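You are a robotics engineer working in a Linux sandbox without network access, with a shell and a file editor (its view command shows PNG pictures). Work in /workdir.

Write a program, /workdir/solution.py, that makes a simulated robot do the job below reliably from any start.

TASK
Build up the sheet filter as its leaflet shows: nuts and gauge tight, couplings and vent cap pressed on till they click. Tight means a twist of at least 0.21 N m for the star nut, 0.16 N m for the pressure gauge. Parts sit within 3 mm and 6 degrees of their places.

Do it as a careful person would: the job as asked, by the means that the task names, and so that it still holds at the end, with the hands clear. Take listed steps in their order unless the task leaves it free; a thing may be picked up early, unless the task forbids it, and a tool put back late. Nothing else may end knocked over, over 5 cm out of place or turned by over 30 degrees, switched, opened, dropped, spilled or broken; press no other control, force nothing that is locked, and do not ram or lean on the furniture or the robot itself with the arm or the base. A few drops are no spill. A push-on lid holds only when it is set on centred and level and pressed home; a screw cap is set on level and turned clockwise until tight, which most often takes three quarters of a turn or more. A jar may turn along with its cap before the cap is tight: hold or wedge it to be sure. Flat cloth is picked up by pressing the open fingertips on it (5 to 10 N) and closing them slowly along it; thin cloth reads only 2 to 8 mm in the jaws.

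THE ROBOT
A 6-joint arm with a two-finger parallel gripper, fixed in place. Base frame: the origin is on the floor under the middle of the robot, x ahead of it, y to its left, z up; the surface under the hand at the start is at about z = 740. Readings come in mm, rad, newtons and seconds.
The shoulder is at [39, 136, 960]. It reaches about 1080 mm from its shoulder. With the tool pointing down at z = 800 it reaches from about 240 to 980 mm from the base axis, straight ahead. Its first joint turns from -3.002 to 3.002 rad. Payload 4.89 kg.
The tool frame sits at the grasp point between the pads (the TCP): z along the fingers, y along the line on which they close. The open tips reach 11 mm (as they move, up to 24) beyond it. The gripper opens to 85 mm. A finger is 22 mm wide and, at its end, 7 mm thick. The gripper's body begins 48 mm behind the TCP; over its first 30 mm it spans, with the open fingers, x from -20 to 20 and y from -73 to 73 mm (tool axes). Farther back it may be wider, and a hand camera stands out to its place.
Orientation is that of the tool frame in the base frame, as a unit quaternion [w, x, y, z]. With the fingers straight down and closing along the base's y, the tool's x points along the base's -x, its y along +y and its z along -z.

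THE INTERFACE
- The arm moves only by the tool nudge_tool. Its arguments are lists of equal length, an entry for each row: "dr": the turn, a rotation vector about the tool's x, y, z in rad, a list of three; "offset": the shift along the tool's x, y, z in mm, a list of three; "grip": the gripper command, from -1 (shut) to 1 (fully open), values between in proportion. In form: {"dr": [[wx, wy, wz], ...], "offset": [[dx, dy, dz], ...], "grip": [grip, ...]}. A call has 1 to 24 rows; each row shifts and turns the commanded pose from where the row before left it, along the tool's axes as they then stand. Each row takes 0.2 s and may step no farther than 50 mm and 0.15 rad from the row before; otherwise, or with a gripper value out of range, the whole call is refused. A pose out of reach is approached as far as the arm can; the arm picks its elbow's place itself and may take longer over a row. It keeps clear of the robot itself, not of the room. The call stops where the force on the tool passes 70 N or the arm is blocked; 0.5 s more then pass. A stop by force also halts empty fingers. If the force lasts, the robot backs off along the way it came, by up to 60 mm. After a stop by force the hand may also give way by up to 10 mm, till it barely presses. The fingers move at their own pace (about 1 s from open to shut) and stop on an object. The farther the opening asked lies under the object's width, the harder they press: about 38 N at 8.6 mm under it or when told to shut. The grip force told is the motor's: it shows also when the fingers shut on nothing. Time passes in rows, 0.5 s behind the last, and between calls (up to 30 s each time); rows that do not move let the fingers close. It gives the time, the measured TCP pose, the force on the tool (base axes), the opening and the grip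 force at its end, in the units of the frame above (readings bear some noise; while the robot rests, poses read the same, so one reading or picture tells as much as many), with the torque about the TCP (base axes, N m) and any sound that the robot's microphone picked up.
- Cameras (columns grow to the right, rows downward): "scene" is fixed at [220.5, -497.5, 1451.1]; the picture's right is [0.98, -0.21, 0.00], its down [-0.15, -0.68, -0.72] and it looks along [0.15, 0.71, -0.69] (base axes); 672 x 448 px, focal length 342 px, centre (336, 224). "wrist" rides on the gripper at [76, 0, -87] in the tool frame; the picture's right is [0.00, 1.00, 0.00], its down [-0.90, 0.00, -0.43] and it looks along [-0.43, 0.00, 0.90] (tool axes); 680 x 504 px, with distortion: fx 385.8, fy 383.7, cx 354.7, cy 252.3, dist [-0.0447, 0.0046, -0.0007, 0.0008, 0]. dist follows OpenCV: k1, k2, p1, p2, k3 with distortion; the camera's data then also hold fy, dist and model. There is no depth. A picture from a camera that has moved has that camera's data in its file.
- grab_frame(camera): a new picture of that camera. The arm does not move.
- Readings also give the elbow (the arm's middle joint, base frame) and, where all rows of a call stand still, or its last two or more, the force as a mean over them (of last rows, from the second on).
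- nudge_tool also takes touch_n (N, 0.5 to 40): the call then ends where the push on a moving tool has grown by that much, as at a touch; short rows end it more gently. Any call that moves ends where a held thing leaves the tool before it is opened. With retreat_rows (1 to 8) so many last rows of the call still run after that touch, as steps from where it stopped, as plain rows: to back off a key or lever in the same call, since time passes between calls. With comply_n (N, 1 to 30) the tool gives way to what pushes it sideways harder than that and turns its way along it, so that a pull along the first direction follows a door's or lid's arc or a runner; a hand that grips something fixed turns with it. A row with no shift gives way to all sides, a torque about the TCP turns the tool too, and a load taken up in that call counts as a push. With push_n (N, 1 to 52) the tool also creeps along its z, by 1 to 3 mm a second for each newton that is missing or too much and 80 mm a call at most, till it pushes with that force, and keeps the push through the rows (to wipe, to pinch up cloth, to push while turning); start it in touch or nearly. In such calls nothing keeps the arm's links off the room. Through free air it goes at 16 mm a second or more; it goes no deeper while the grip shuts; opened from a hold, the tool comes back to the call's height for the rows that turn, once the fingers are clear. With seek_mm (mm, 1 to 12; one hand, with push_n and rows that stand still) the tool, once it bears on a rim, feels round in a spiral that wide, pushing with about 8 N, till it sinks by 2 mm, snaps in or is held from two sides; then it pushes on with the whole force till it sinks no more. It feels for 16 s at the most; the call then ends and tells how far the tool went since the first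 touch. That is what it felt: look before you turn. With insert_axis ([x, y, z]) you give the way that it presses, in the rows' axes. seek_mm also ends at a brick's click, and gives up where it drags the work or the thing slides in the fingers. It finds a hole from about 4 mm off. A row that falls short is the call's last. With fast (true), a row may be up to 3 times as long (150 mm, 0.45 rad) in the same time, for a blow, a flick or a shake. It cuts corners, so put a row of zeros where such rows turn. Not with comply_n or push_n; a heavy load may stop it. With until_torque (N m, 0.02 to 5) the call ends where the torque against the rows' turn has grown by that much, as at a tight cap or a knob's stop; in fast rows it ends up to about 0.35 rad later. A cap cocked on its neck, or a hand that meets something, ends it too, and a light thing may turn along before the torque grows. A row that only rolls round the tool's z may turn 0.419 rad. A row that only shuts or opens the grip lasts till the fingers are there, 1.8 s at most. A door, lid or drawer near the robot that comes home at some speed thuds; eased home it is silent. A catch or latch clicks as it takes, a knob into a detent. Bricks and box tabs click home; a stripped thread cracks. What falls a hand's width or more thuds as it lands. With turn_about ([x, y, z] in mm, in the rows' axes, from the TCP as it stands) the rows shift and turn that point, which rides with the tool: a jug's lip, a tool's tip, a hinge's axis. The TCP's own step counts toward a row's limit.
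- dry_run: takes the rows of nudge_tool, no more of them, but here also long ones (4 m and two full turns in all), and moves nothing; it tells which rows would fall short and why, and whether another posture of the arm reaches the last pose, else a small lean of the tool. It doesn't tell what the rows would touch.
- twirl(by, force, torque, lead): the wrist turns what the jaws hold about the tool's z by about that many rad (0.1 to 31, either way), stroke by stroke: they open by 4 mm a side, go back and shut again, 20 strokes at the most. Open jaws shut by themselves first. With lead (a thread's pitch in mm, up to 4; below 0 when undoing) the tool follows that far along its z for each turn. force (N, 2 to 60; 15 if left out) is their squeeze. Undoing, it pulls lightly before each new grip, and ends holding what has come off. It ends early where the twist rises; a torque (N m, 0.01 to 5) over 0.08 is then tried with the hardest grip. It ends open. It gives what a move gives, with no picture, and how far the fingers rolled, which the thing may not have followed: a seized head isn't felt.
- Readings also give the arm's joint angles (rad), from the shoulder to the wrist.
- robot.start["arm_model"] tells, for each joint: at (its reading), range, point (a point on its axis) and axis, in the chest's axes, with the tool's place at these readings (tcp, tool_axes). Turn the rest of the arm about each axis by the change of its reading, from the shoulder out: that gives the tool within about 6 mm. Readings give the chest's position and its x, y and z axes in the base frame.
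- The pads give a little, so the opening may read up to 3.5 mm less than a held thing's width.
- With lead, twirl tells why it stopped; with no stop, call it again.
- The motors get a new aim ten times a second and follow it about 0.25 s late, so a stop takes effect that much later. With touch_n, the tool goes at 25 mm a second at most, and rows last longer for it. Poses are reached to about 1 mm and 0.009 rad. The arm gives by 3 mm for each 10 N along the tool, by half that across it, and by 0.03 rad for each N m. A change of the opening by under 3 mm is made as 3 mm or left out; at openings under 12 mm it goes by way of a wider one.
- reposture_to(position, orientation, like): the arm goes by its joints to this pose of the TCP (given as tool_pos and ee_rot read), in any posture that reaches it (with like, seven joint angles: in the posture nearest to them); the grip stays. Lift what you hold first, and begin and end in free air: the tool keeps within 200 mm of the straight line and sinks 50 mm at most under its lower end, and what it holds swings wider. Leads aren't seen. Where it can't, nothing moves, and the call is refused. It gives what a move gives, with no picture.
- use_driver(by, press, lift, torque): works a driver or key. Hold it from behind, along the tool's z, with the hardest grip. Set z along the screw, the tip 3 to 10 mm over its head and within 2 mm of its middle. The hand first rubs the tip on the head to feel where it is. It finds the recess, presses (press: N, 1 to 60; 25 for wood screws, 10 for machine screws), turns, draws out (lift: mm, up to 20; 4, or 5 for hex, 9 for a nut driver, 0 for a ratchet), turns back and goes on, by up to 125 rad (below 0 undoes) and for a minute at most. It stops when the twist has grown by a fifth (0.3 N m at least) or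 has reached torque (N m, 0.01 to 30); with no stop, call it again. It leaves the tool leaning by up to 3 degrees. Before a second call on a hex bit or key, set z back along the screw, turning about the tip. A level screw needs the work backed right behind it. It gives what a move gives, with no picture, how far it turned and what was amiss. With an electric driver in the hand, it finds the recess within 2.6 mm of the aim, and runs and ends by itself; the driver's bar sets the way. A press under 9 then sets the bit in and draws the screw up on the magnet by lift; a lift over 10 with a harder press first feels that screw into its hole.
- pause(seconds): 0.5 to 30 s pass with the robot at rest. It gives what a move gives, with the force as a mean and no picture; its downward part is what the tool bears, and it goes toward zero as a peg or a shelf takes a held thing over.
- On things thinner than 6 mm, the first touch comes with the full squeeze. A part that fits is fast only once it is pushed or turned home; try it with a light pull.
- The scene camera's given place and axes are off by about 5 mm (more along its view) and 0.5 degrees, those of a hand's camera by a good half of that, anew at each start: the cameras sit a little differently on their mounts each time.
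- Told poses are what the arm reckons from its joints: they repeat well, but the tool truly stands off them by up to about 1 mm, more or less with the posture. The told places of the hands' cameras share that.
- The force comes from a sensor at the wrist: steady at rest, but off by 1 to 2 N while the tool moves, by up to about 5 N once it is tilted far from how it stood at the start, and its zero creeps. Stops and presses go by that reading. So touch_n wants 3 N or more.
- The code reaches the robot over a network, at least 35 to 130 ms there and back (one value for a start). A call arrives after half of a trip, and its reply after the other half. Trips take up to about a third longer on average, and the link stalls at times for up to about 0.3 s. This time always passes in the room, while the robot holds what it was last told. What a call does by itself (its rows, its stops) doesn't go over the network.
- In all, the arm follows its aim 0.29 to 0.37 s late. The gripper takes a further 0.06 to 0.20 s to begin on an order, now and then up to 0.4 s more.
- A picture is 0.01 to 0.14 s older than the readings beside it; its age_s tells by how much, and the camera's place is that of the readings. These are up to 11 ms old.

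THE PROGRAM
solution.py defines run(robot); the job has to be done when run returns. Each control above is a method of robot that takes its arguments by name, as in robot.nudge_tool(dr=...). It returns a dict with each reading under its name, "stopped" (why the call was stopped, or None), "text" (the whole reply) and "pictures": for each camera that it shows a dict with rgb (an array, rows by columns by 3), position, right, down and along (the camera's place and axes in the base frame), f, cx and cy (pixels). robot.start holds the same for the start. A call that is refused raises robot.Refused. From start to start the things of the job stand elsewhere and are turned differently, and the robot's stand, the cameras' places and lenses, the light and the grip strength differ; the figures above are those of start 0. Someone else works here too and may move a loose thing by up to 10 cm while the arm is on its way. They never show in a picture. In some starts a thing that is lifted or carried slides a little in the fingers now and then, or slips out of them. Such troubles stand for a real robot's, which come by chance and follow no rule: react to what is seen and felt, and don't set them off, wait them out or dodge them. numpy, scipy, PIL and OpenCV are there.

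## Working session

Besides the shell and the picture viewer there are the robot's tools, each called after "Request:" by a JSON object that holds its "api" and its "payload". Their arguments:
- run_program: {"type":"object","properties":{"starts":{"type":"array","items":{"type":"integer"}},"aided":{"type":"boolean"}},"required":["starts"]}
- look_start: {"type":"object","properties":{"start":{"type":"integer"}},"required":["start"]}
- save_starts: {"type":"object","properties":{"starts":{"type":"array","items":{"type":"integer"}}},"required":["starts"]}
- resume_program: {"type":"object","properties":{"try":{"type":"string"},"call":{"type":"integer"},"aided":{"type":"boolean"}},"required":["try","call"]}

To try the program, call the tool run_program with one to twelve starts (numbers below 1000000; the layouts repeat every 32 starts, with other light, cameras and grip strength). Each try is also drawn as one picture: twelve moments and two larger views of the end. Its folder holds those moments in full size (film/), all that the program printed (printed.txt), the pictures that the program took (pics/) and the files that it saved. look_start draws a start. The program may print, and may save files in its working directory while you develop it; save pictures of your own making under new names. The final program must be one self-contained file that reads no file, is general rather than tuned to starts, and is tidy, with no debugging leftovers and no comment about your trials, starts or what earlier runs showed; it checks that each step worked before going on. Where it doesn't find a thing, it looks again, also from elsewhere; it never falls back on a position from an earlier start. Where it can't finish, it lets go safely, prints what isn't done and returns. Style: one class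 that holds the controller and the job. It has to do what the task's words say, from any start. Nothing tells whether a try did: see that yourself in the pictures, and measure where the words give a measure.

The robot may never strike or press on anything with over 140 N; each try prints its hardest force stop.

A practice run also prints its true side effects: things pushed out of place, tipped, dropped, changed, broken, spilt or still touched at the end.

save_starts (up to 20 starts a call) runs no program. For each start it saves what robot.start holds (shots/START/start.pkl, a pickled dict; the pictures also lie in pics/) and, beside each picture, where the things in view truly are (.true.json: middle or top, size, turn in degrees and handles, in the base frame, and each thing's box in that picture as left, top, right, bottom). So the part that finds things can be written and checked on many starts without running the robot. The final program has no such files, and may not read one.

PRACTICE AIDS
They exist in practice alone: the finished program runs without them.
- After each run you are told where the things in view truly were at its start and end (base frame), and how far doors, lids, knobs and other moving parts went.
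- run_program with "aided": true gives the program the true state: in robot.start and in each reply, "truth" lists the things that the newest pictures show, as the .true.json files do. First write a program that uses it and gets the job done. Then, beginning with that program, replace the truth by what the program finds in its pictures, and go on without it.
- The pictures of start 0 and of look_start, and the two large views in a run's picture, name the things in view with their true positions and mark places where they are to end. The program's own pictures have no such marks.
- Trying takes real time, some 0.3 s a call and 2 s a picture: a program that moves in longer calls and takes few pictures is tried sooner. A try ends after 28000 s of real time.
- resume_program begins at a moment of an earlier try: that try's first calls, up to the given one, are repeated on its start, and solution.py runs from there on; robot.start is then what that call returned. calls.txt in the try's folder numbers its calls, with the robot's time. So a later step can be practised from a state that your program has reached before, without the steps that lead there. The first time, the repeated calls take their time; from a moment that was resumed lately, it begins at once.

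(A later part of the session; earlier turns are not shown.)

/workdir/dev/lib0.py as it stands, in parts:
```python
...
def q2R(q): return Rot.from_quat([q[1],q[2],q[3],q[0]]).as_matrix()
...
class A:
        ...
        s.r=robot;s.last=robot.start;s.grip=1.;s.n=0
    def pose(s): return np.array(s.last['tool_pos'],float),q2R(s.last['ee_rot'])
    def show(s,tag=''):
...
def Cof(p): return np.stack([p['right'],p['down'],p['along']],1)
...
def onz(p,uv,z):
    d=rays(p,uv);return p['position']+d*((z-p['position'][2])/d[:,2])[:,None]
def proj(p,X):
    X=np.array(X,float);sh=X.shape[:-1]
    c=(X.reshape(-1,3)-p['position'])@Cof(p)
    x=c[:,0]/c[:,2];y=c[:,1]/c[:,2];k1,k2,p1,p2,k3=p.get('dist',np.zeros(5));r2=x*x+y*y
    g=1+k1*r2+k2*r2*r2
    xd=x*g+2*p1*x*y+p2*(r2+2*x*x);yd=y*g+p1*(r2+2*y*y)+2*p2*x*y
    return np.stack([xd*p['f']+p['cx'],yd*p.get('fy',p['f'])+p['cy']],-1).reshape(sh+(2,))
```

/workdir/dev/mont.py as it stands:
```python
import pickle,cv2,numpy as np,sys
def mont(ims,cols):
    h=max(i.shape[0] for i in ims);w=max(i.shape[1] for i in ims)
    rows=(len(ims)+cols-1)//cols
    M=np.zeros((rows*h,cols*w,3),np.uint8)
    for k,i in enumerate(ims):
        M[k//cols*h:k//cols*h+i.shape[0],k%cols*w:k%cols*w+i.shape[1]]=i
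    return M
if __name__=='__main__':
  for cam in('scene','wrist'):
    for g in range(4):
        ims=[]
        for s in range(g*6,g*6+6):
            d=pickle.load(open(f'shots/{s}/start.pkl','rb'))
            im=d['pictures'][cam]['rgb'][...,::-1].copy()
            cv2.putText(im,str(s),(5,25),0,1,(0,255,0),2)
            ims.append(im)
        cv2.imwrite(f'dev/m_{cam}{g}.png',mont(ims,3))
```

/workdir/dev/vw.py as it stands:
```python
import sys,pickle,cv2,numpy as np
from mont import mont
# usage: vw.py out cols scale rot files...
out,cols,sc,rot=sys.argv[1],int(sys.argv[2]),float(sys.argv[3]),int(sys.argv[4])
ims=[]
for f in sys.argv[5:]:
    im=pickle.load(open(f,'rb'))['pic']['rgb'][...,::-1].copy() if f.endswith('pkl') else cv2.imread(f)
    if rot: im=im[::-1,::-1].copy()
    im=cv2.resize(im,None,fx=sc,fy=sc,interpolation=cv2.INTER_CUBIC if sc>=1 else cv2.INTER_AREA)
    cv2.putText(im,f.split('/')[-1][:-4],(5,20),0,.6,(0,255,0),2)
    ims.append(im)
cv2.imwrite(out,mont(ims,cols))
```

Request:
{"api": "run_program", "payload": {"starts": [0]}}

```text
start 0: the program ran to its end; ended at 109 s after 100 calls; force stops 0; side effects: none; picture: runs/006_start0/film.png
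truly, at the start (base frame, mm): filter sheet middle [357.0, 477.0, 754.0], turned -56.0 degrees; filter plate middle [562.0, 96.0, 746.0], turned 84.0 degrees; filter sheet middle [425.0, 523.0, 754.0], turned -56.0 degrees; filter plate middle [472.0, 257.0, 746.0], turned -50.0 degrees; filter sheet middle [493.0, 570.0, 754.0], turned -56.0 degrees; filter plate middle [785.0, 223.0, 746.0], turned -13.0 degrees; filter sheet middle [560.0, 616.0, 754.0], turned -56.0 degrees; pressure cover middle [789.0, 383.0, 752.0], turned 136.0 degrees; thrust collar middle [934.0, 322.0, 744.0], turned -93.0 degrees; thrust collar middle [677.0, 37.0, 744.0], turned 88.0 degrees; star nut middle [752.0, 79.0, 750.0], turned 137.0 degrees; star nut middle [972.0, 220.0, 750.0], turned -116.0 degrees; pressure gauge middle [158.0, 402.0, 755.0], turned -73.0 degrees; hose coupling middle [371.0, 353.0, 750.0], turned -63.0 degrees; hose coupling middle [293.0, 389.0, 750.0], turned -71.0 degrees
truly, at the end (base frame, mm): filter sheet middle [357.0, 477.0, 754.0], turned -56.0 degrees; filter plate middle [562.0, 96.0, 746.0], turned 84.0 degrees; filter sheet middle [425.0, 523.0, 754.0], turned -56.0 degrees; filter plate middle [472.0, 257.0, 746.0], turned -50.0 degrees; filter sheet middle [493.0, 570.0, 754.0], turned -56.0 degrees; filter plate middle [785.0, 223.0, 746.0], turned -13.0 degrees; filter sheet middle [560.0, 616.0, 754.0], turned -56.0 degrees; pressure cover middle [789.0, 383.0, 752.0], turned 136.0 degrees; thrust collar middle [934.0, 322.0, 744.0], turned -93.0 degrees; thrust collar middle [677.0, 37.0, 744.0], turned 88.0 degrees; star nut middle [752.0, 79.0, 750.0], turned 137.0 degrees; star nut middle [972.0, 220.0, 750.0], turned -116.0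 degrees; pressure gauge middle [158.0, 402.0, 755.0], turned -73.0 degrees; hose coupling middle [371.0, 353.0, 750.0], turned -63.0 degrees; hose coupling middle [293.0, 389.0, 750.0], turned -71.0 degrees; vent cap middle [725.0, 480.0, 749.0], turned -147.0 degrees
 0.0] w 85.2 0.0 stop None
b9 t 32.0 p [573.5, 369.2, 950.0] q [0.088, 0.887, -0.415, 0.184] F [0.1, -0.3, 0.5] T [0.06, 0.02, 0.03] w 85.2 0.2 stop None
gauge0 t 42.4 p [167.3, 426.4, 817.0] q [-0.148, -0.556, 0.812, -0.098] F [0.4, -0.2, 0.1] T [0.07, 0.06, 0.0] w 85.2 0.1 stop None
gauge1 t 45.4 p [147.7, 375.8, 814.5] q [0.198, -0.546, 0.803, 0.133] F [0.8, 0.8, -0.8] T [-0.08, 0.08, 0.03] w 85.2 0.0 stop None
gauge2 t 47.9 p [159.1, 405.0, 821.3] q [-0.003, -0.562, 0.827, -0.001] F [0.1, 0.2, -0.5] T [-0.03, 0.0, 0.0] w 85.2 0.1 stop None
cb0 t 53.4 p [308.5, 409.5, 811.4] q [-0.158, -0.436, 0.882, -0.083] F [0.5, 0.1, 0.1] T [0.03, 0.06, 0.0] w 85.2 0.0 stop None
cb1 t 56.2 p [282.0, 373.1, 813.7] q [0.153, -0.441, 0.881, 0.074] F [0.5, 0.5, -1.0] T [-0.05, 0.04, 0.01] w 85.2 0.1 stop None
cb2 t 58.5 p [294.8, 392.0, 816.3] q [-0.004, -0.445, 0.896, -0.001] F [0.4, -0.2, -0.4] T [0.02, 0.04, 0.0] w 85.2 0.0 stop None
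cr0 t 63.7 p [389.5, 371.1, 811.2] q [-0.164, -0.366, 0.914, -0.067] F [0.3, 0.1, 0.2] T [0.03, 0.05, 0.0] w 85.2 0.1 stop None
cr2 t 66.0 p [372.7, 355.1, 815.9] q [-0.005, -0.37, 0.929, 0.0] F [0.3, 0.2, -0.2] T [-0.01, 0.04, 0.0] w 85.2 0.0 stop None
red0 t 71.4 p [494.9, 269.6, 807.7] q [-0.173, -0.241, 0.954, -0.045] F [0.3, -0.2, 0.4] T [0.05, 0.03, -0.02] w 85.2 0.1 stop None
red2 t 73.7 p [474.7, 258.4, 812.3] q [-0.003, -0.245, 0.969, -0.002] F [0.6, 0.3, -0.1] T [-0.04, 0.08, 0.0] w 85.2 0.1 stop None
collar0 t 80.0 p [703.3, 38.2, 806.2] q [-0.179, -0.028, 0.983, -0.005] F [0.6, 0.3, -0.5] T [-0.03, 0.12, 0.02] w 85.2 0.1 stop None
collar1 t 83.0 p [646.2, 35.7, 801.9] q [0.255, -0.024, 0.967, 0.006] F [0.3, -0.3, 0.3] T [0.03, 0.05, 0.02] w 85.2 0.1 stop None
collar2 t 85.7 p [680.7, 36.8, 810.6] q [-0.005, -0.029, 1.0, 0.003] F [0.3, 0.3, -0.5] T [-0.04, 0.05, 0.0] w 85.2 0.1 stop None
nut0 t 90.8 p [778.4, 81.3, 810.7] q [-0.177, -0.051, 0.983, -0.011] F [0.5, 0.6, 0.1] T [-0.06, 0.08, 0.02] w 85.2 0.0 stop None
nut1 t 93.9 p [722.2, 75.8, 809.0] q [0.257, -0.051, 0.965, 0.014] F [0.7, 0.0, 0.0] T [-0.01, 0.08, 0.03] w 85.2 0.0 stop None
nut2 t 96.5 p [755.6, 80.1, 816.9] q [-0.002, -0.053, 0.999, 0.002] F [0.2, 0.1, -0.2] T [-0.01, 0.02, 0.0] w 85.2 0.0 stop None
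cover0 t 104.5 p [809.1, 371.5, 843.2] q [-0.174, 0.254, 0.95, 0.045] F [0.7, 0.8, -0.7] T [-0.06, 0.15, 0.04] w 85.2 0.1 stop None
cover2 t 107.6 p [781.5, 387.1, 845.3] q [-0.004, 0.259, 0.966, 0.001] F [0.9, -0.1, -0.2] T [0.02, 0.11, 0.0] w 85.2 0.0 stop None
```

```bash
cd /workdir/dev; R=../runs/006_start0; python3 vw.py a.png 2 1.4 1 $R/b0.pkl $R/b1.pkl $R/b2.pkl $R/b4.pkl;python3 vw.py b.png 3 1 1 $R/b3.pkl $R/b5.pkl $R/b6.pkl $R/b7.pkl $R/b8.pkl $R/b9.pkl
python3 -c "
from lib0 import *
from mont import mont
ims=[]
for n in 'gauge0 gauge1 gauge2 cb0 cb1 cb2 cr0 cr2 collar0 collar1 collar2 nut0 nut1 nut2 cover0'.split():
    im=pickle.load(open('$R/'+n+'.pkl','rb'))['pic']['rgb'][...,::-1]
    ims.append(cv2.resize(im[252-65:252+65,355-65:355+65][::-1,::-1],None,fx=3,fy=3,interpolation=cv2.INTER_CUBIC))
cv2.imwrite('c.png',mont(ims,5))
"
```

```text
(no output)
```

View /workdir/dev/a.png

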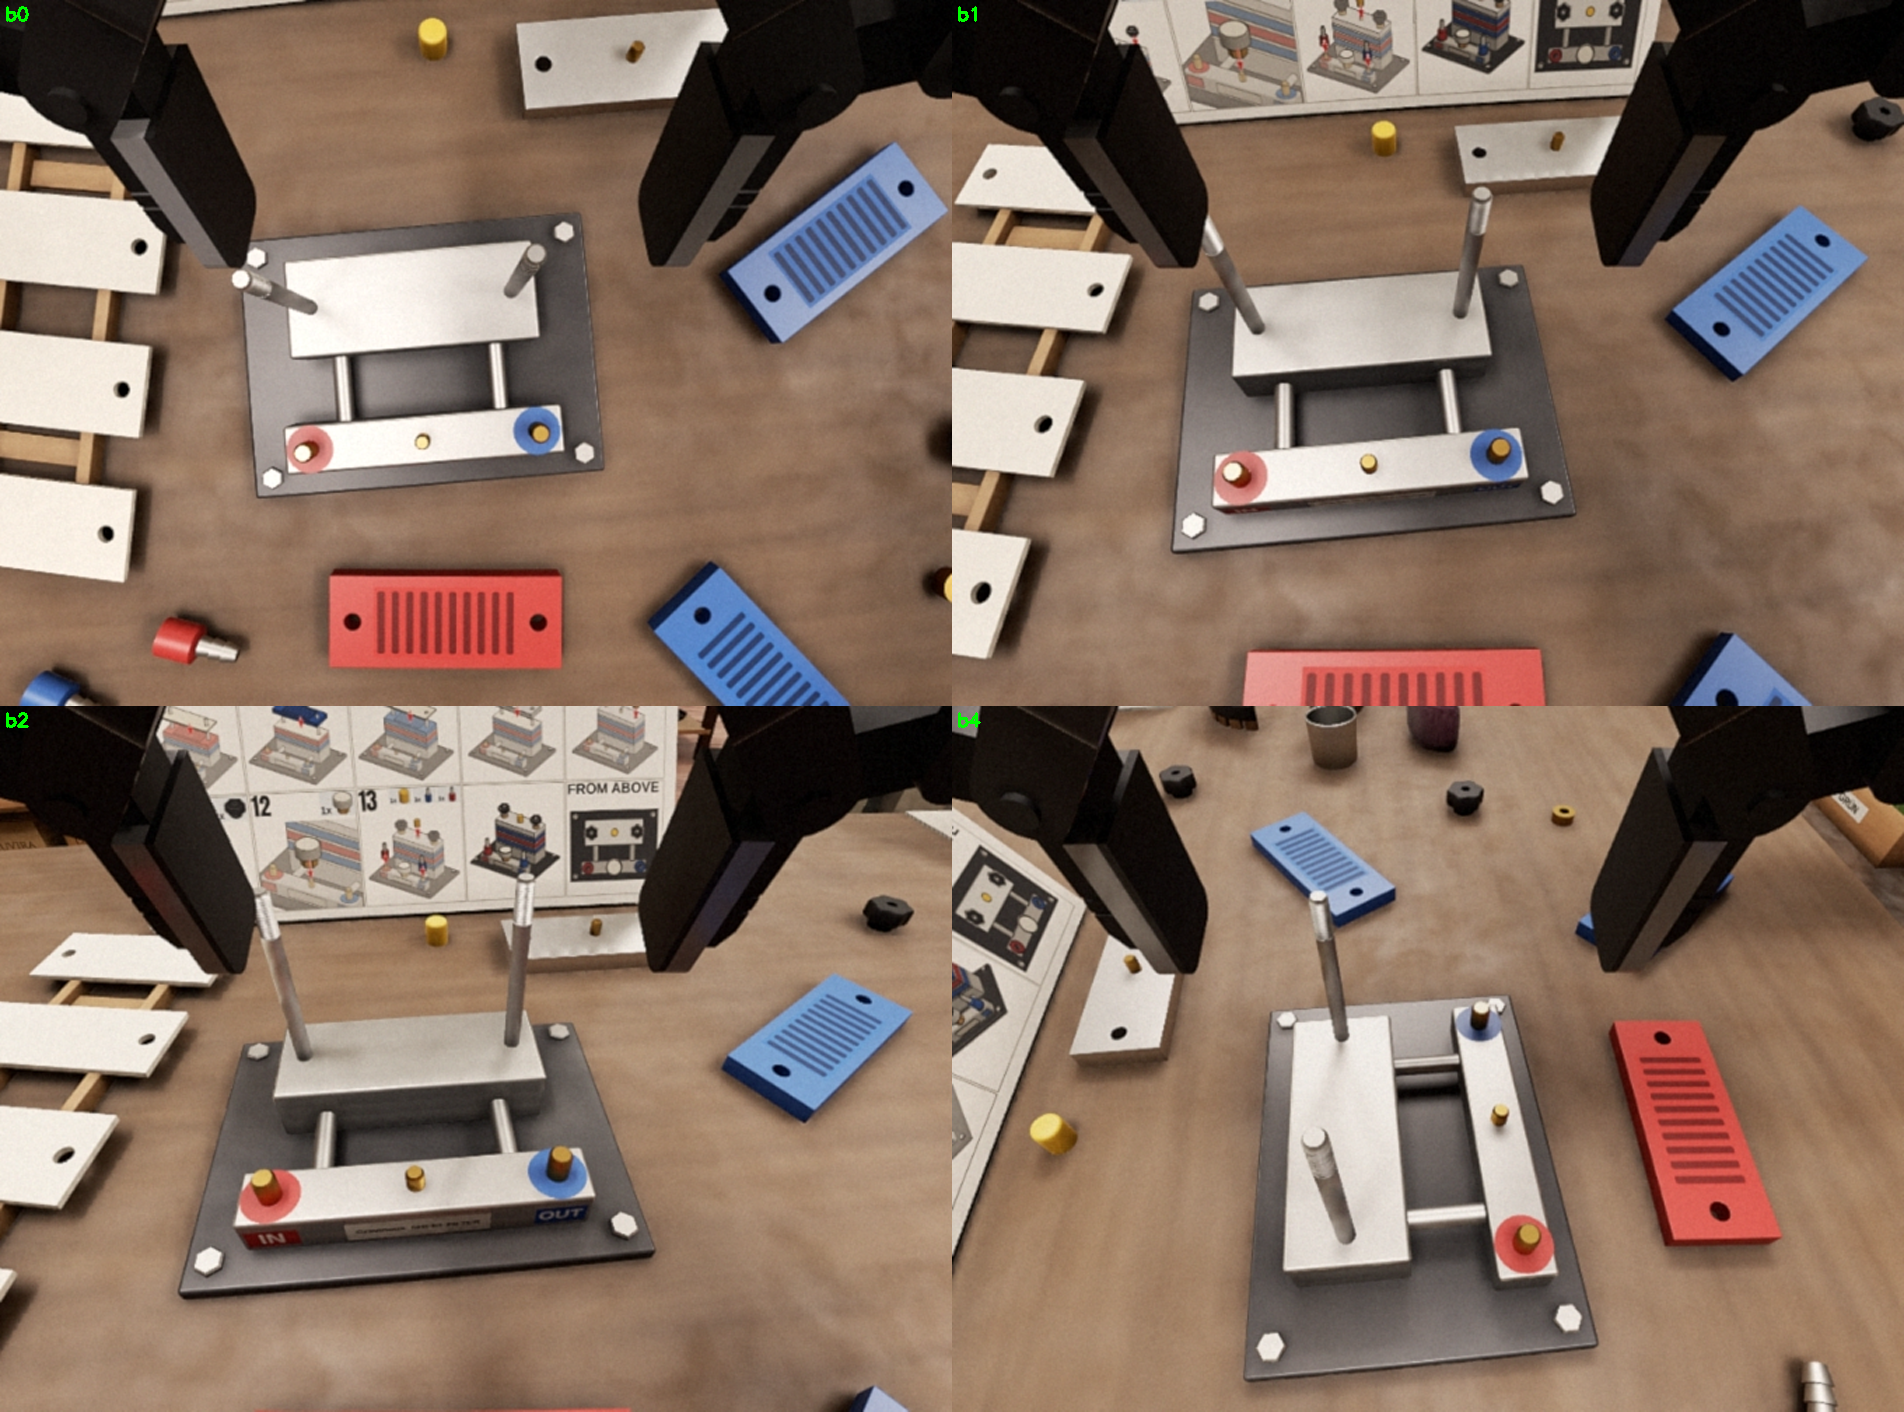

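View /workdir/dev/c.png

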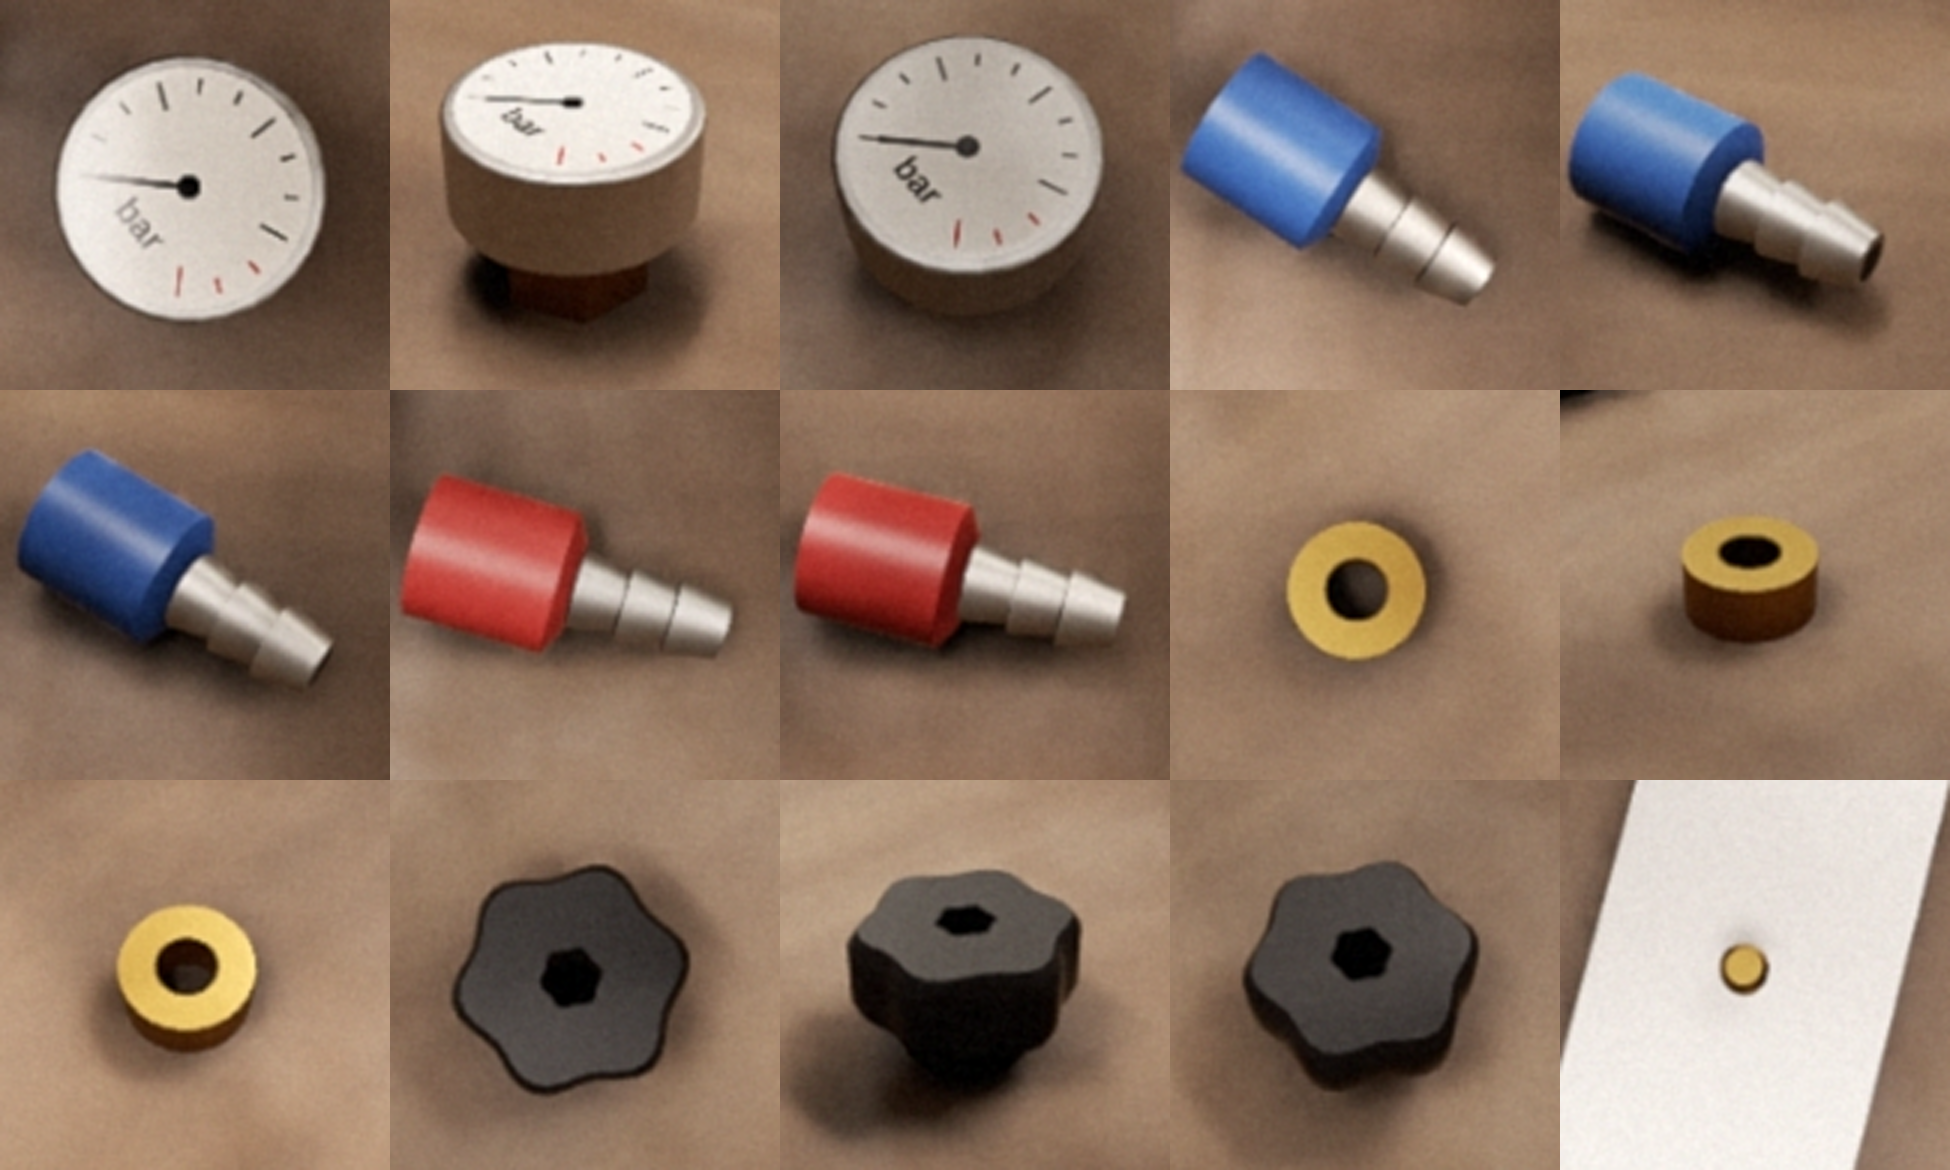

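```bash
cd /workdir/dev; cat > tri.py <<'E'
from lib0 import *
from scipy.optimize import least_squares
np.set_printoptions(precision=2,suppress=True)
O={'b0':((0,0),dict(bFL=(272,478),bFR=(584,453),bBL=(256,257),bBR=(564,231),tL=(241,279),tR=(535,254),fL=(311,308),fR=(512,292),red=(303,453),blue=(541,433),stud=(422,441),pFL=(257,497),pFR=(604,469),pBR=(580,212),kBL=(286,263),kFL=(291,357),kFR=(539,336),mBL=(286,429),mFL=(288,473),mBR=(560,405),mFR=(564,450),dr=(309,449),db=(537,430))),
'b1':((952,0),dict(bFL=(1193,525),bFR=(1551,492),bBL=(1208,301),bBR=(1508,278),tR=(1481,194),fL=(1258,329),fR=(1461,313),red=(1236,471),blue=(1500,448),stud=(1369,462),pFL=(1172,551),pFR=(1575,514),pBL=(1193,290),pBR=(1523,265),kFL=(1233,375),kFR=(1491,354),mBL=(1216,455),mFL=(1213,505),mBR=(1521,429),mFR=(1528,478),dr=(1241,478),db=(1497,454))),
'b2':((0,706),dict(bFL=(208,1260),bFR=(623,1223),bBL=(258,1050),bBR=(558,1030),tR=(526,877),tL=(262,893),fL=(305,1056),fR=(512,1043),red=(262,1178),blue=(561,1155),stud=(415,1171),pFL=(179,1293),pFR=(654,1249),pBL=(244,1043),pBR=(572,1023),kFL=(275,1094),kFR=(545,1076),mBL=(245,1174),mFL=(235,1225),mBR=(583,1149),mFR=(594,1196))),
'b4':((952,706),dict(bFL=(1568,1318),bBL=(1271,1347),bBR=(1287,1019),bFR=(1495,1005),tL=(1315,1138),tR=(1318,897),fL=(1347,1238),fR=(1341,1037),red=(1529,1236),blue=(1481,1008),stud=(1501,1110),pFL=(1597,1343),pBL=(1244,1379),pBR=(1271,1012),pFR=(1508,996),kBL=(1284,1270),kFL=(1411,1261),kBR=(1296,1021),kFR=(1389,1017),mBL=(1497,1279),mFL=(1557,1272)))}
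P={k:pickle.load(open(f'../runs/006_start0/{k}.pkl','rb')) for k in O}
for k in P:
    l=P[k]['last'];p=P[k]['pic'];R=q2R(l['ee_rot']);print(R.T@(p['position']-l['tool_pos']),(R.T@Cof(p)).round(4).tolist(),p['position'],p['right'])
P={k:v['pic'] for k,v in P.items()}
names=sorted({n for o in O.values() for n in o[1]});names=[n for n in names if sum(n in o[1] for o in O.values())>1]
obs=[(k,names.index(n),np.array([679.5-(uv[0]-o[0][0])/1.4,503.5-(uv[1]-o[0][1])/1.4])) for k,o in O.items() for n,uv in o[1].items() if n in names]
def cor(p,x):
    C=Cof(p);q=dict(p);q['position']=p['position']+C@x[:3];C=C@Rot.from_rotvec(x[3:6]).as_matrix();q['right'],q['down'],q['along']=C.T;return q
def res(x):
    Q={k:cor(p,x) for k,p in P.items()};X=x[6:].reshape(-1,3)
    return np.r_[np.concatenate([proj(Q[k],X[i])-uv for k,i,uv in obs]),x[:3]/6,x[3:6]/.012]
s=least_squares(res,np.r_[np.zeros(6),np.tile([590,350,780.],len(names))],loss='soft_l1',x_scale='jac')
print(s.x[:3],np.degrees(s.x[3:6]),np.std(s.fun))
X=dict(zip(names,s.x[6:].reshape(-1,3)))
o=(X['fL']+X['fR'])/2;u=X['bFR']+X['bBR']-X['bFL']-X['bBL'];u[2]=0;u/=np.linalg.norm(u);v=np.array([-u[1],u[0],0])
print(o,np.degrees(np.arctan2(u[1],u[0])))
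for n in names: print(n,np.array([(X[n]-o)@u,(X[n]-o)@v,X[n][2]-740]))
E
python3 tri.py
```

```text
Still running in the background as job /tmp/bash_jobs.1000/2fe9d9d9341b (pid 1485).
```

```bash
kill -- -$(cat /tmp/bash_jobs.1000/2fe9d9d9341b/pid); cat /tmp/bash_jobs.1000/2fe9d9d9341b/std*; cd /workdir/dev; top -bn1 | head -12; sed -i "s/loss='soft_l1',x_scale='jac'/method='lm',max_nfev=3000/" tri.py; export OMP_NUM_THREADS=1 OPENBLAS_NUM_THREADS=1; time timeout 100 python3 tri.py
```

```text
top - 00:11:57 up  1:44,  0 users,  load average: 1.57, 1.35, 0.75
Tasks: 82 total, 2 running, 78 sleep, 0 d-sleep, 0 stopped, 2 zombie
%Cpu(s):  0.0 us,  0.0 sy,  0.0 ni,100.0 id,  0.0 wa,  0.0 hi,  0.0 si,  0.0 st 
MiB Mem :   3984.7 total,   3743.9 free,    276.9 used,    170.8 buff/cache     
MiB Swap:      0.0 total,      0.0 free,      0.0 used.   3707.9 avail Mem 

  PID USER      PR  NI    VIRT    RES    SHR S  %CPU  %MEM     TIME+ COMMAND
    1 root      10 -10   65276  13020   9900 S   0.0   0.3   0:13.00 process_a+
    2 root      20   0       0      0      0 S   0.0   0.0   0:00.00 kthreadd
    3 root      20   0       0      0      0 S   0.0   0.0   0:00.00 pool_work+
    4 root       0 -20       0      0      0 I   0.0   0.0   0:00.00 kworker/R+
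    5 root       0 -20       0      0      0 I   0.0   0.0   0:00.00 kworker/R+
[ 76.12   0.27 -87.18] [[-0.0035, -0.9029, -0.4297], [1.0, -0.0037, -0.0005], [-0.0011, -0.4298, 0.903]] [ 584.1  344.2 1059.9] [-0.65  0.76  0.  ]
[ 76.18  -0.21 -86.82] [[-0.0005, -0.9028, -0.4301], [1.0, -0.001, 0.0007], [-0.001, -0.4301, 0.9027]] [ 509.1  282.7 1025.6] [-0.64  0.77 -0.  ]
[ 76.07   0.05 -86.7 ] [[-0.0023, -0.9025, -0.4308], [1.0, -0.0024, -0.0003], [-0.0008, -0.4307, 0.9025]] [459.3 240.6 969.3] [-0.64  0.77  0.  ]
[ 76.5    0.33 -86.83] [[-0.0022, -0.9025, -0.4308], [1.0, -0.0023, -0.0002], [-0.0007, -0.4308, 0.9024]] [ 496.9  460.5 1005. ] [0.77 0.64 0.  ]
[-0.91  1.48 -2.3 ] [0.01 0.04 0.05] 0.48413657995861487
[598.12 386.83 776.95] -45.03119234920174
bBL [-90.42  35.85  10.89]
bBR [90.03 35.77 11.24]
bFL [-90.44 -93.48  10.56]
bFR [ 90.  -93.4  11.3]
blue [ 61.51 -76.02  43.22]
db [ 61.89 -75.7   29.31]
dr [-62.34 -76.    28.21]
fL [-53.76   0.02  36.94]
fR [53.76 -0.02 36.96]
kBL [-65.3   25.79  36.7 ]
kFL [-65.64 -25.72  37.78]
kFR [ 65.81 -25.51  37.14]
mBL [-74.81 -63.11  28.06]
mBR [ 76.3  -63.62  27.81]
mFL [-74.64 -88.04  29.1 ]
mFR [ 75.37 -88.14  27.91]
pBL [-101.54   47.17    7.02]
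pBR [102.38  47.87   5.18]
pFL [-101.4  -104.87    6.39]
pFR [ 101.72 -104.63    6.05]
red [-61.59 -75.84  42.68]
stud [  0.13 -75.83  39.49]
tL [-53.14   0.05 129.48]
tR [ 52.77  -0.05 130.2 ]
real	0m1.970s
user	0m1.782s
sys	0m0.081s
```

```bash
cd /workdir/dev; export OMP_NUM_THREADS=1 OPENBLAS_NUM_THREADS=1; cat > rect.py <<'E'
from lib0 import *
from mont import mont
def cor(p,x):
    x=np.array(x);C=Cof(p);q=dict(p);q['position']=p['position']+C@x[:3];C=C@Rot.from_rotvec(x[3:6]).as_matrix();q['right'],q['down'],q['along']=C.T;return q
def rect(p,c,U,V,w,h,s,grid=5):
    u=(np.arange(int(w*s))+.5)/s-w/2;v=(np.arange(int(h*s))+.5)/s-h/2
    X=np.array(c)+u[None,:,None]*np.array(U)+v[:,None,None]*np.array(V)
    m=proj(p,X).astype(np.float32)
    im=cv2.remap(p['rgb'][...,::-1].copy(),m[...,0],m[...,1],cv2.INTER_CUBIC)
    if grid:
        for g in np.arange(-200,200,grid):
            x=int(round((g+w/2)*s));y=int(round((g+h/2)*s));L=12 if g%10==0 else 6
            cv2.line(im,(x,0),(x,L),(0,255,0));cv2.line(im,(0,y),(L,y),(0,255,0))
            if g%10==0: cv2.putText(im,str(g),(x-8,24),0,.35,(0,255,0));cv2.putText(im,str(g),(14,y+4),0,.35,(0,255,0))
    return im
def L(f,x=[-.91,1.48,-2.3,0,.0007,.0009]): return cor(pickle.load(open(f,'rb'))['pic'],x)
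def ax(d): a=np.radians(d);return np.array([np.cos(a),np.sin(a),0]),np.array([np.sin(a),-np.cos(a),0])
if __name__=='__main__':
    R='../runs/006_start0/'
    ims=[rect(L(R+'red0.pkl'),[472,257,752],*ax(-50),150,64,6),rect(L(R+'cover0.pkl'),[789,383,754],*ax(136),150,64,6),rect(L(R+'cr0.pkl'),[371,353,750.5],*ax(-63-0),60,40,10),rect(L(R+'collar0.pkl'),[677,37,749],*ax(0),40,40,10),rect(L(R+'nut0.pkl'),[752,79,760],*ax(137),40,40,10),rect(L(R+'gauge0.pkl'),[158,402,770],*ax(0),40,40,10)]
    U,V=ax(-45.03);o=np.array([598.12,386.83,740])
    ims.append(rect(L(R+'b2.pkl'),o+[0,0,90],U,[0,0,-1],150,110,6))
    ims.append(rect(L(R+'b2.pkl'),o+[0,0,35]+76*V,U,[0,0,-1],150,60,6))
    cv2.imwrite('a.png',mont(ims,2))
E
timeout 100 python3 rect.py
```

```text
(no output)
```

View /workdir/dev/a.png

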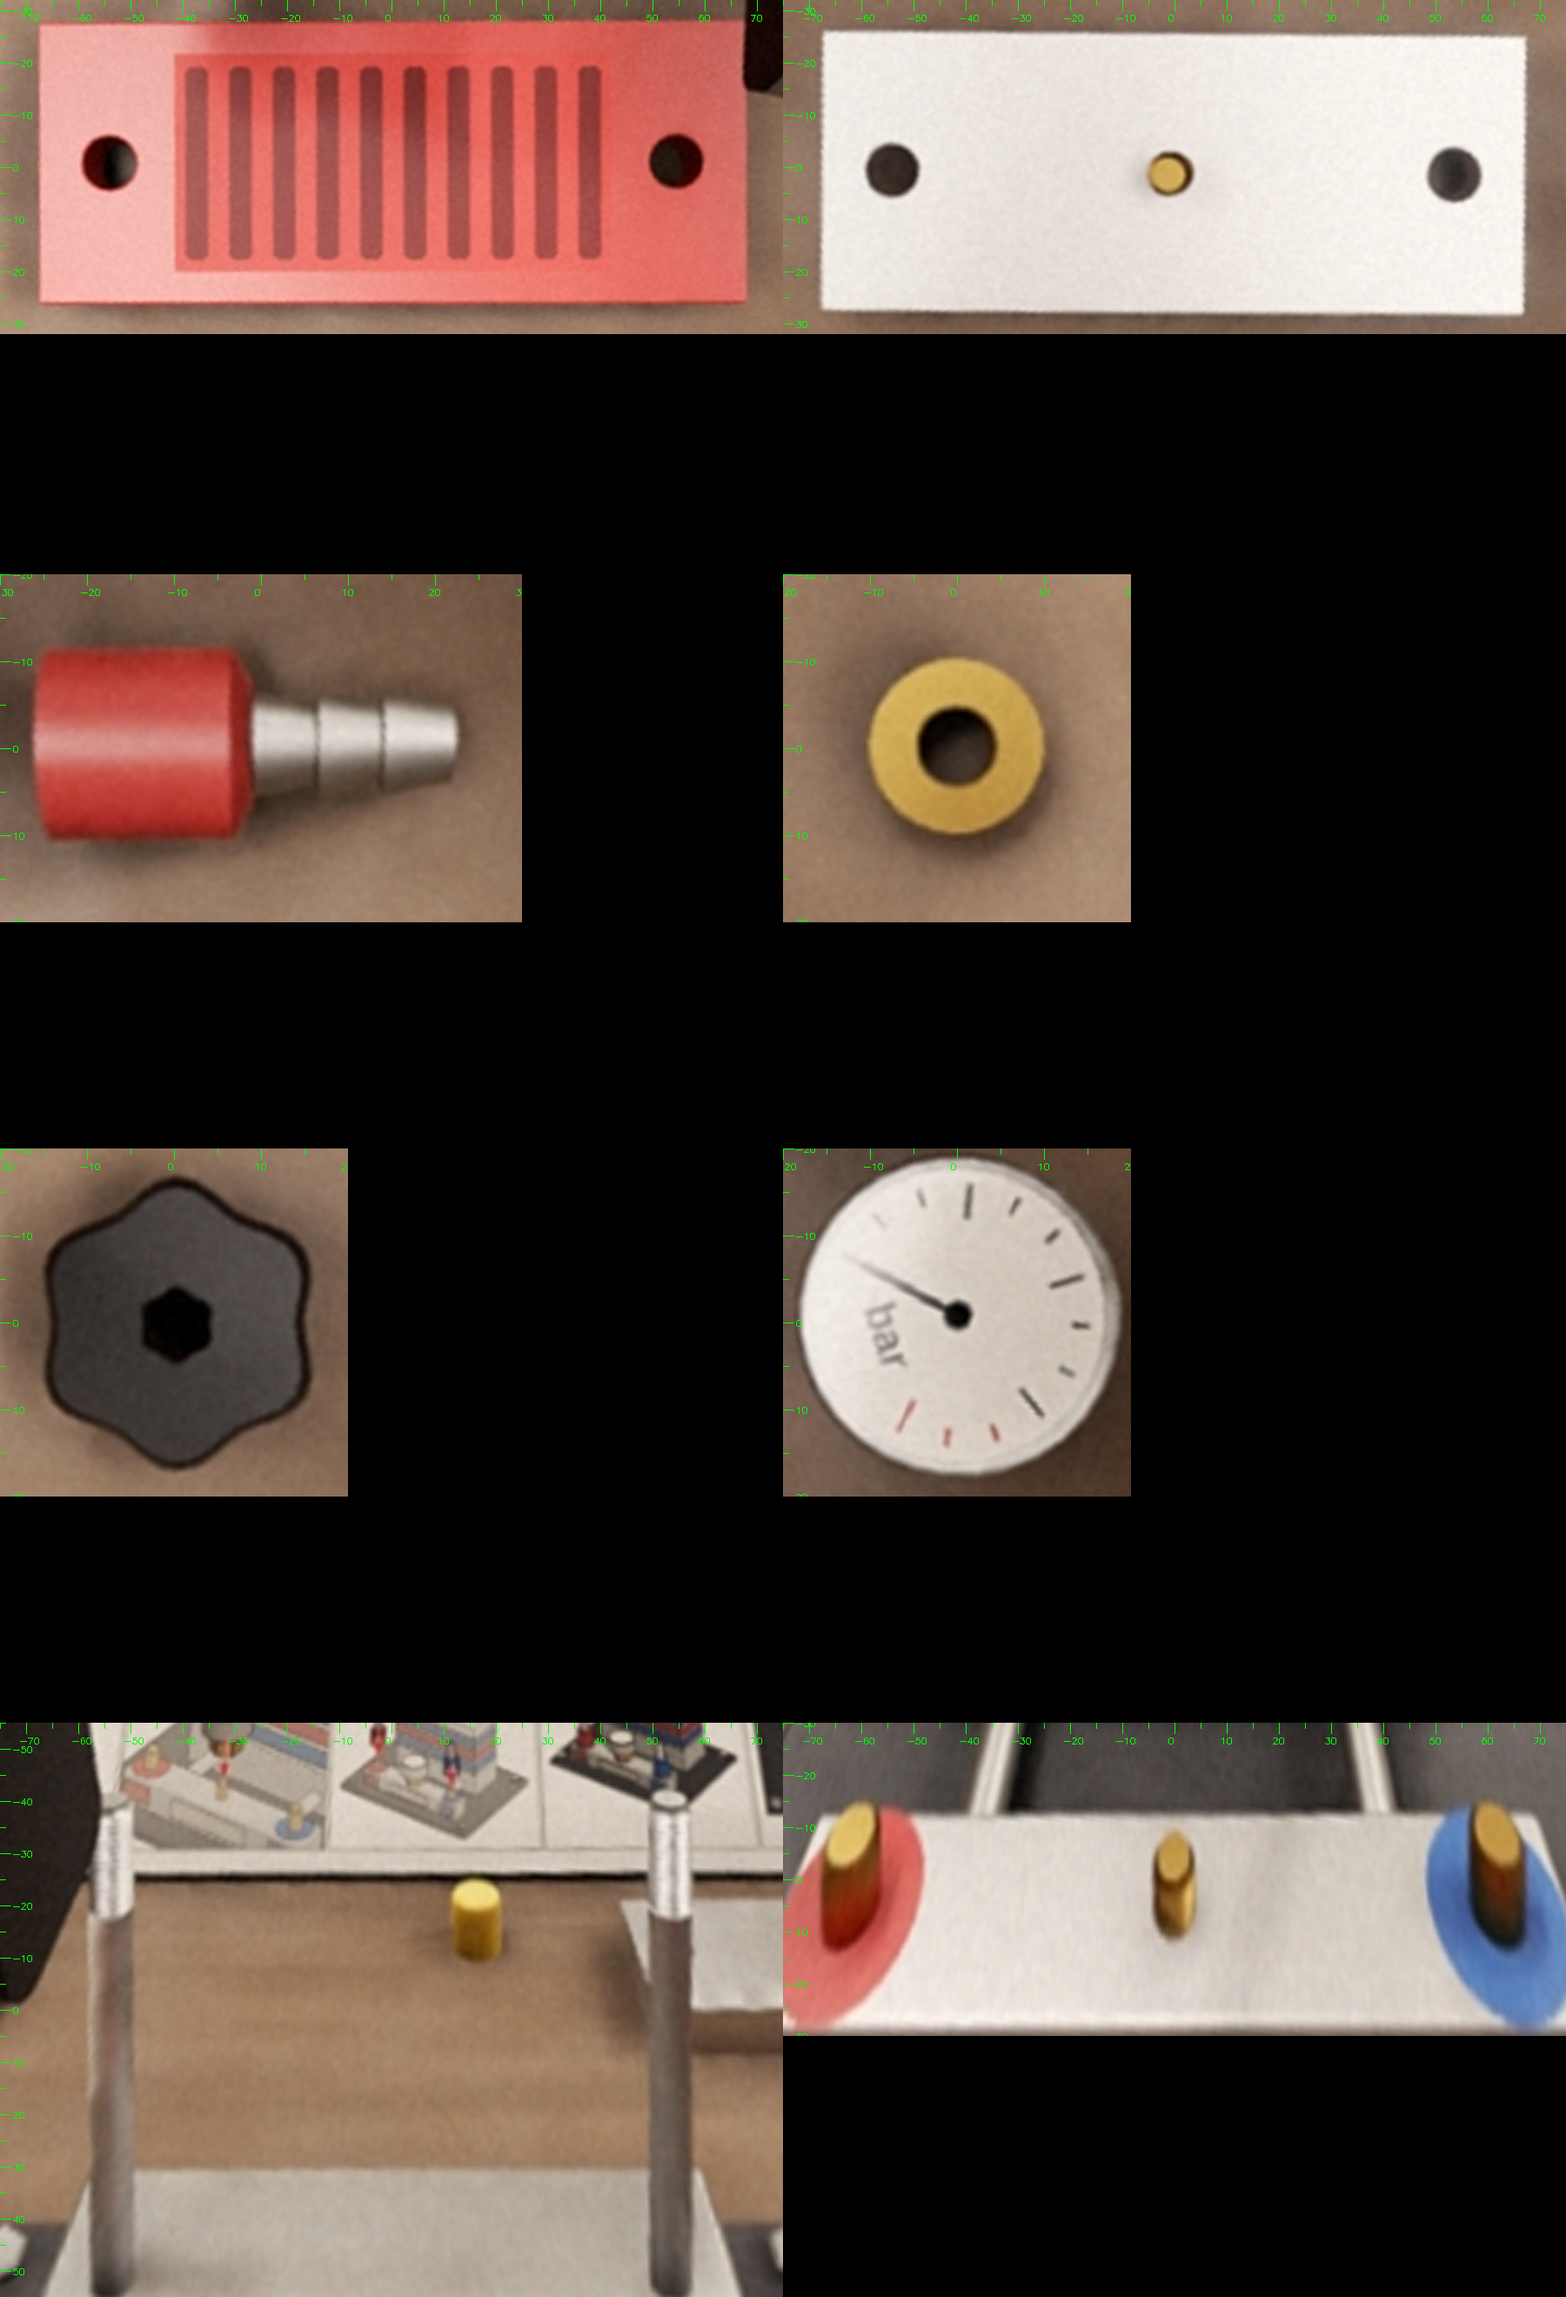

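```bash
cd /workdir/dev; export OMP_NUM_THREADS=1 OPENBLAS_NUM_THREADS=1; cat > ba.py <<'E'
from rect import *
import glob
from scipy.optimize import least_squares
np.set_printoptions(precision=3,suppress=True)
def circ(p,c,r,win=2.5,n=48):
    c=np.array(c,float);a=np.arange(n)*2*np.pi/n;D=np.c_[np.cos(a),np.sin(a),0*a]
    img=np.sqrt(p['rgb'].astype(np.float32))
    for w in (win,win*.6,1.):
        t=np.linspace(-w,w,41)
        X=c+D[:,None]*(r+t)[None,:,None]
        if ((X-p['position'])@p['along']).min()<50:return None
        m=proj(p,X).astype(np.float32)
        if m.min()<2 or m[...,0].max()>677 or m[...,1].max()>501:return None
        pr=cv2.remap(img,m[...,0],m[...,1],cv2.INTER_CUBIC)
        pr=cv2.GaussianBlur(pr,(0,0),sigmaX=.3/(t[1]-t[0]),sigmaY=.7)
        g=np.linalg.norm(np.gradient(pr,axis=1),axis=2)
        k=g[:,1:-1].argmax(1)+1;i=np.arange(n)
        d=t[k]+(t[1]-t[0])*np.clip(.5*(g[i,k-1]-g[i,k+1])/(g[i,k-1]-2*g[i,k]+g[i,k+1]-1e-9),-1,1)
        A=np.c_[D[:,:2],np.ones(n)];W=np.ones(n)
        for _ in range(6):
            x=np.linalg.lstsq(A*W[:,None],d*W,rcond=None)[0];e=d-A@x;W=1/np.sqrt(1+(e/.25)**2)**1.5
        c[:2]+=x[:2];r+=x[2]
    return c,r,np.mean(np.abs(e)<.3)
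U,V=ax(-45.03);V=-V;o=np.array([598.12,386.83,740])
F={}
for n,(u,v,z,r) in dict(bFL=(-90,-93.5,11,5.3),bFR=(90,-93.5,11,5.3),bBL=(-90,36,11,5.3),bBR=(90,36,11,5.3),dr=(-62,-76,28,12),db=(62,-76,28,12),pr=(-62,-76,43,4.3),pb=(62,-76,43,4.3),st=(0,-76,39.5,3)).items(): F[n]=(o+u*U+v*V+[0,0,z],r)
for n,c,y in (('red',[472,257,752],-50),('b1',[562,96,752],84),('b2',[785,223,752],-13),('cov',[789,383,754],136),('s0',[357,477,756],-56),('s1',[425,523,756],-56),('s2',[493,570,756],-56)):
    for s in(-1,1):F[n+str(s)]=(np.array(c)+s*53*ax(y)[0],5)
F['col']=(np.array([677,37,749.]),10);F['gau']=(np.array([158,402,770.]),1.6)
P={f.split('/')[-1][:-4]:pickle.load(open(f,'rb'))['pic'] for f in sorted(glob.glob('../runs/006_start0/*.pkl'))}
obs=[]
for k,p in P.items():
    q=cor(p,[-.9,1.5,0,0,.0007,.0009])
    for n,(c,r) in F.items():
        if np.linalg.norm(c-p['position'])>340:continue
        z=circ(q,c,r,min(2.5,r))
        if z and z[2]>.7 and abs(z[1]-r)<.8:
            uv=proj(q,z[0])
            if uv[1]<305 or 245<uv[0]<480: obs.append((k,n,uv))
names=[n for n in F if sum(o_[1]==n for o_ in obs)>2];obs=[o_ for o_ in obs if o_[1] in names]
print(len(obs),names)
def run(free):
  def res(x):
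    X=x[9:].reshape(-1,3);Q={}
    for k,p in P.items():
        q=cor(p,x);q['f']=p['f']*(1+x[6]);q['fy']=p['fy']*(1+x[6]+x[8]);q['dist']=p['dist']+[x[7],0,0,0,0];Q[k]=q
    return np.r_[np.concatenate([proj(Q[k],X[names.index(n)])-uv for k,n,uv in obs]),x[:3]/12,x[3:6]/.024,x[6:9]*(1 if free else 1e5)]
  s=least_squares(res,np.r_[np.zeros(9),np.concatenate([F[n][0] for n in names])],method='lm',max_nfev=2000)
  print(s.x[:3],np.degrees(s.x[3:6]),s.x[6:9],np.std(s.fun))
  X=dict(zip(names,s.x[9:].reshape(-1,3)))
  for n in names: print(n,X[n],np.array([(X[n]-o)@U,(X[n]-o)@V,X[n][2]-740]), np.linalg.norm(X[n]-X[n[:-2]+'1']) if n.endswith('-1') and n[:-2]+'1' in X else '')
  r=s.fun[:2*len(obs)].reshape(-1,2)
  for k in P:
    m=[i for i,o_ in enumerate(obs) if o_[0]==k]
    if m and free:print(k,len(m),r[m].mean(0),r[m].std(0))
run(0);run(1)
E
time timeout 300 python3 ba.py
```

```text
74 ['bFL', 'bFR', 'bBL', 'bBR', 'pr', 'pb', 'st', 'red-1', 'red1', 'cov1', 'col']
[-1.587  0.488  4.114] [-0.135  0.165  0.087] [0. 0. 0.] 0.24808716102094402
bFL [470.98  383.654 751.331] [-87.608 -92.194  11.331] 
bFR [595.839 258.763 751.272] [ 88.993 -92.123  11.272] 
bBL [560.297 472.951 751.234] [-87.659  34.106  11.234] 
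bBR [685.363 348.13  750.754] [89.037 34.371 10.754] 
pr [502.889 375.93  783.403] [-59.591 -75.077  43.403] 
pb [587.937 290.686 783.383] [ 60.823 -75.152  43.383] 
st [545.186 333.272 779.137] [  0.481 -75.301  39.137] 
red-1 [438.843 296.875 751.636] [ -48.926 -176.259   11.636] 104.47472075218653
red1 [506.215 217.026 751.681] [  55.18  -185.027   11.681] 
cov1 [752.212 420.077 754.173] [ 85.381 132.514  14.173] 
col [676.402  36.773 749.166] [ 302.982 -192.015    9.166] 
[-1.571  0.383  4.133] [-0.153  0.161  0.086] [-0.001  0.     0.001] 0.2450084559098248
bFL [470.967 383.632 751.405] [-87.601 -92.218  11.405] 
bFR [595.829 258.751 751.34 ] [ 88.994 -92.139  11.34 ] 
bBL [560.304 472.935 751.302] [-87.643  34.099  11.302] 
bBR [685.399 348.139 750.76 ] [89.057 34.403 10.76 ] 
pr [502.863 375.922 783.419] [-59.605 -75.101  43.419] 
pb [587.927 290.665 783.381] [ 60.831 -75.175  43.381] 
st [545.162 333.26  779.132] [  0.472 -75.327  39.132] 
red-1 [438.787 296.836 751.717] [ -48.938 -176.327   11.717] 104.49010218252761
red1 [506.172 216.977 751.712] [  55.184 -185.093   11.712] 
cov1 [752.199 420.088 754.286] [ 85.364 132.512  14.286] 
col [676.38   36.766 749.124] [ 302.972 -192.036    9.124] 
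b0 5 [-0.355  0.128] [0.077 0.06 ]
b1 7 [0.028 0.048] [0.169 0.297]
b2 4 [ 0.035 -0.179] [0.205 0.276]
b3 5 [-0.155 -0.023] [0.118 0.242]
b4 6 [ 0.07  -0.052] [0.172 0.104]
b5 6 [-0.014 -0.059] [0.153 0.312]
b6 7 [ 0.166 -0.039] [0.232 0.145]
b7 7 [0.052 0.136] [0.124 0.162]
b8 6 [0.194 0.24 ] [0.172 0.163]
b9 7 [-0.015 -0.204] [0.163 0.162]
collar0 1 [-0.186  0.092] [0. 0.]
collar1 1 [0.291 0.655] [0. 0.]
collar2 1 [ 0.03  -0.592] [0. 0.]
cover0 1 [-0.007  0.051] [0. 0.]
cover2 1 [-0.153 -0.064] [0. 0.]
cr0 1 [-0.032  0.215] [0. 0.]
cr2 1 [-0.11  -0.145] [0. 0.]
nut0 1 [-0.099  0.312] [0. 0.]
nut1 1 [ 0.423 -0.255] [0. 0.]
nut2 1 [-0.592  0.029] [0. 0.]
red0 2 [0.385 0.23 ] [0.046 0.071]
red2 2 [-0.403 -0.392] [0.124 0.034]
real	0m2.663s
user	0m1.:00s
sys	0m0.594s
```

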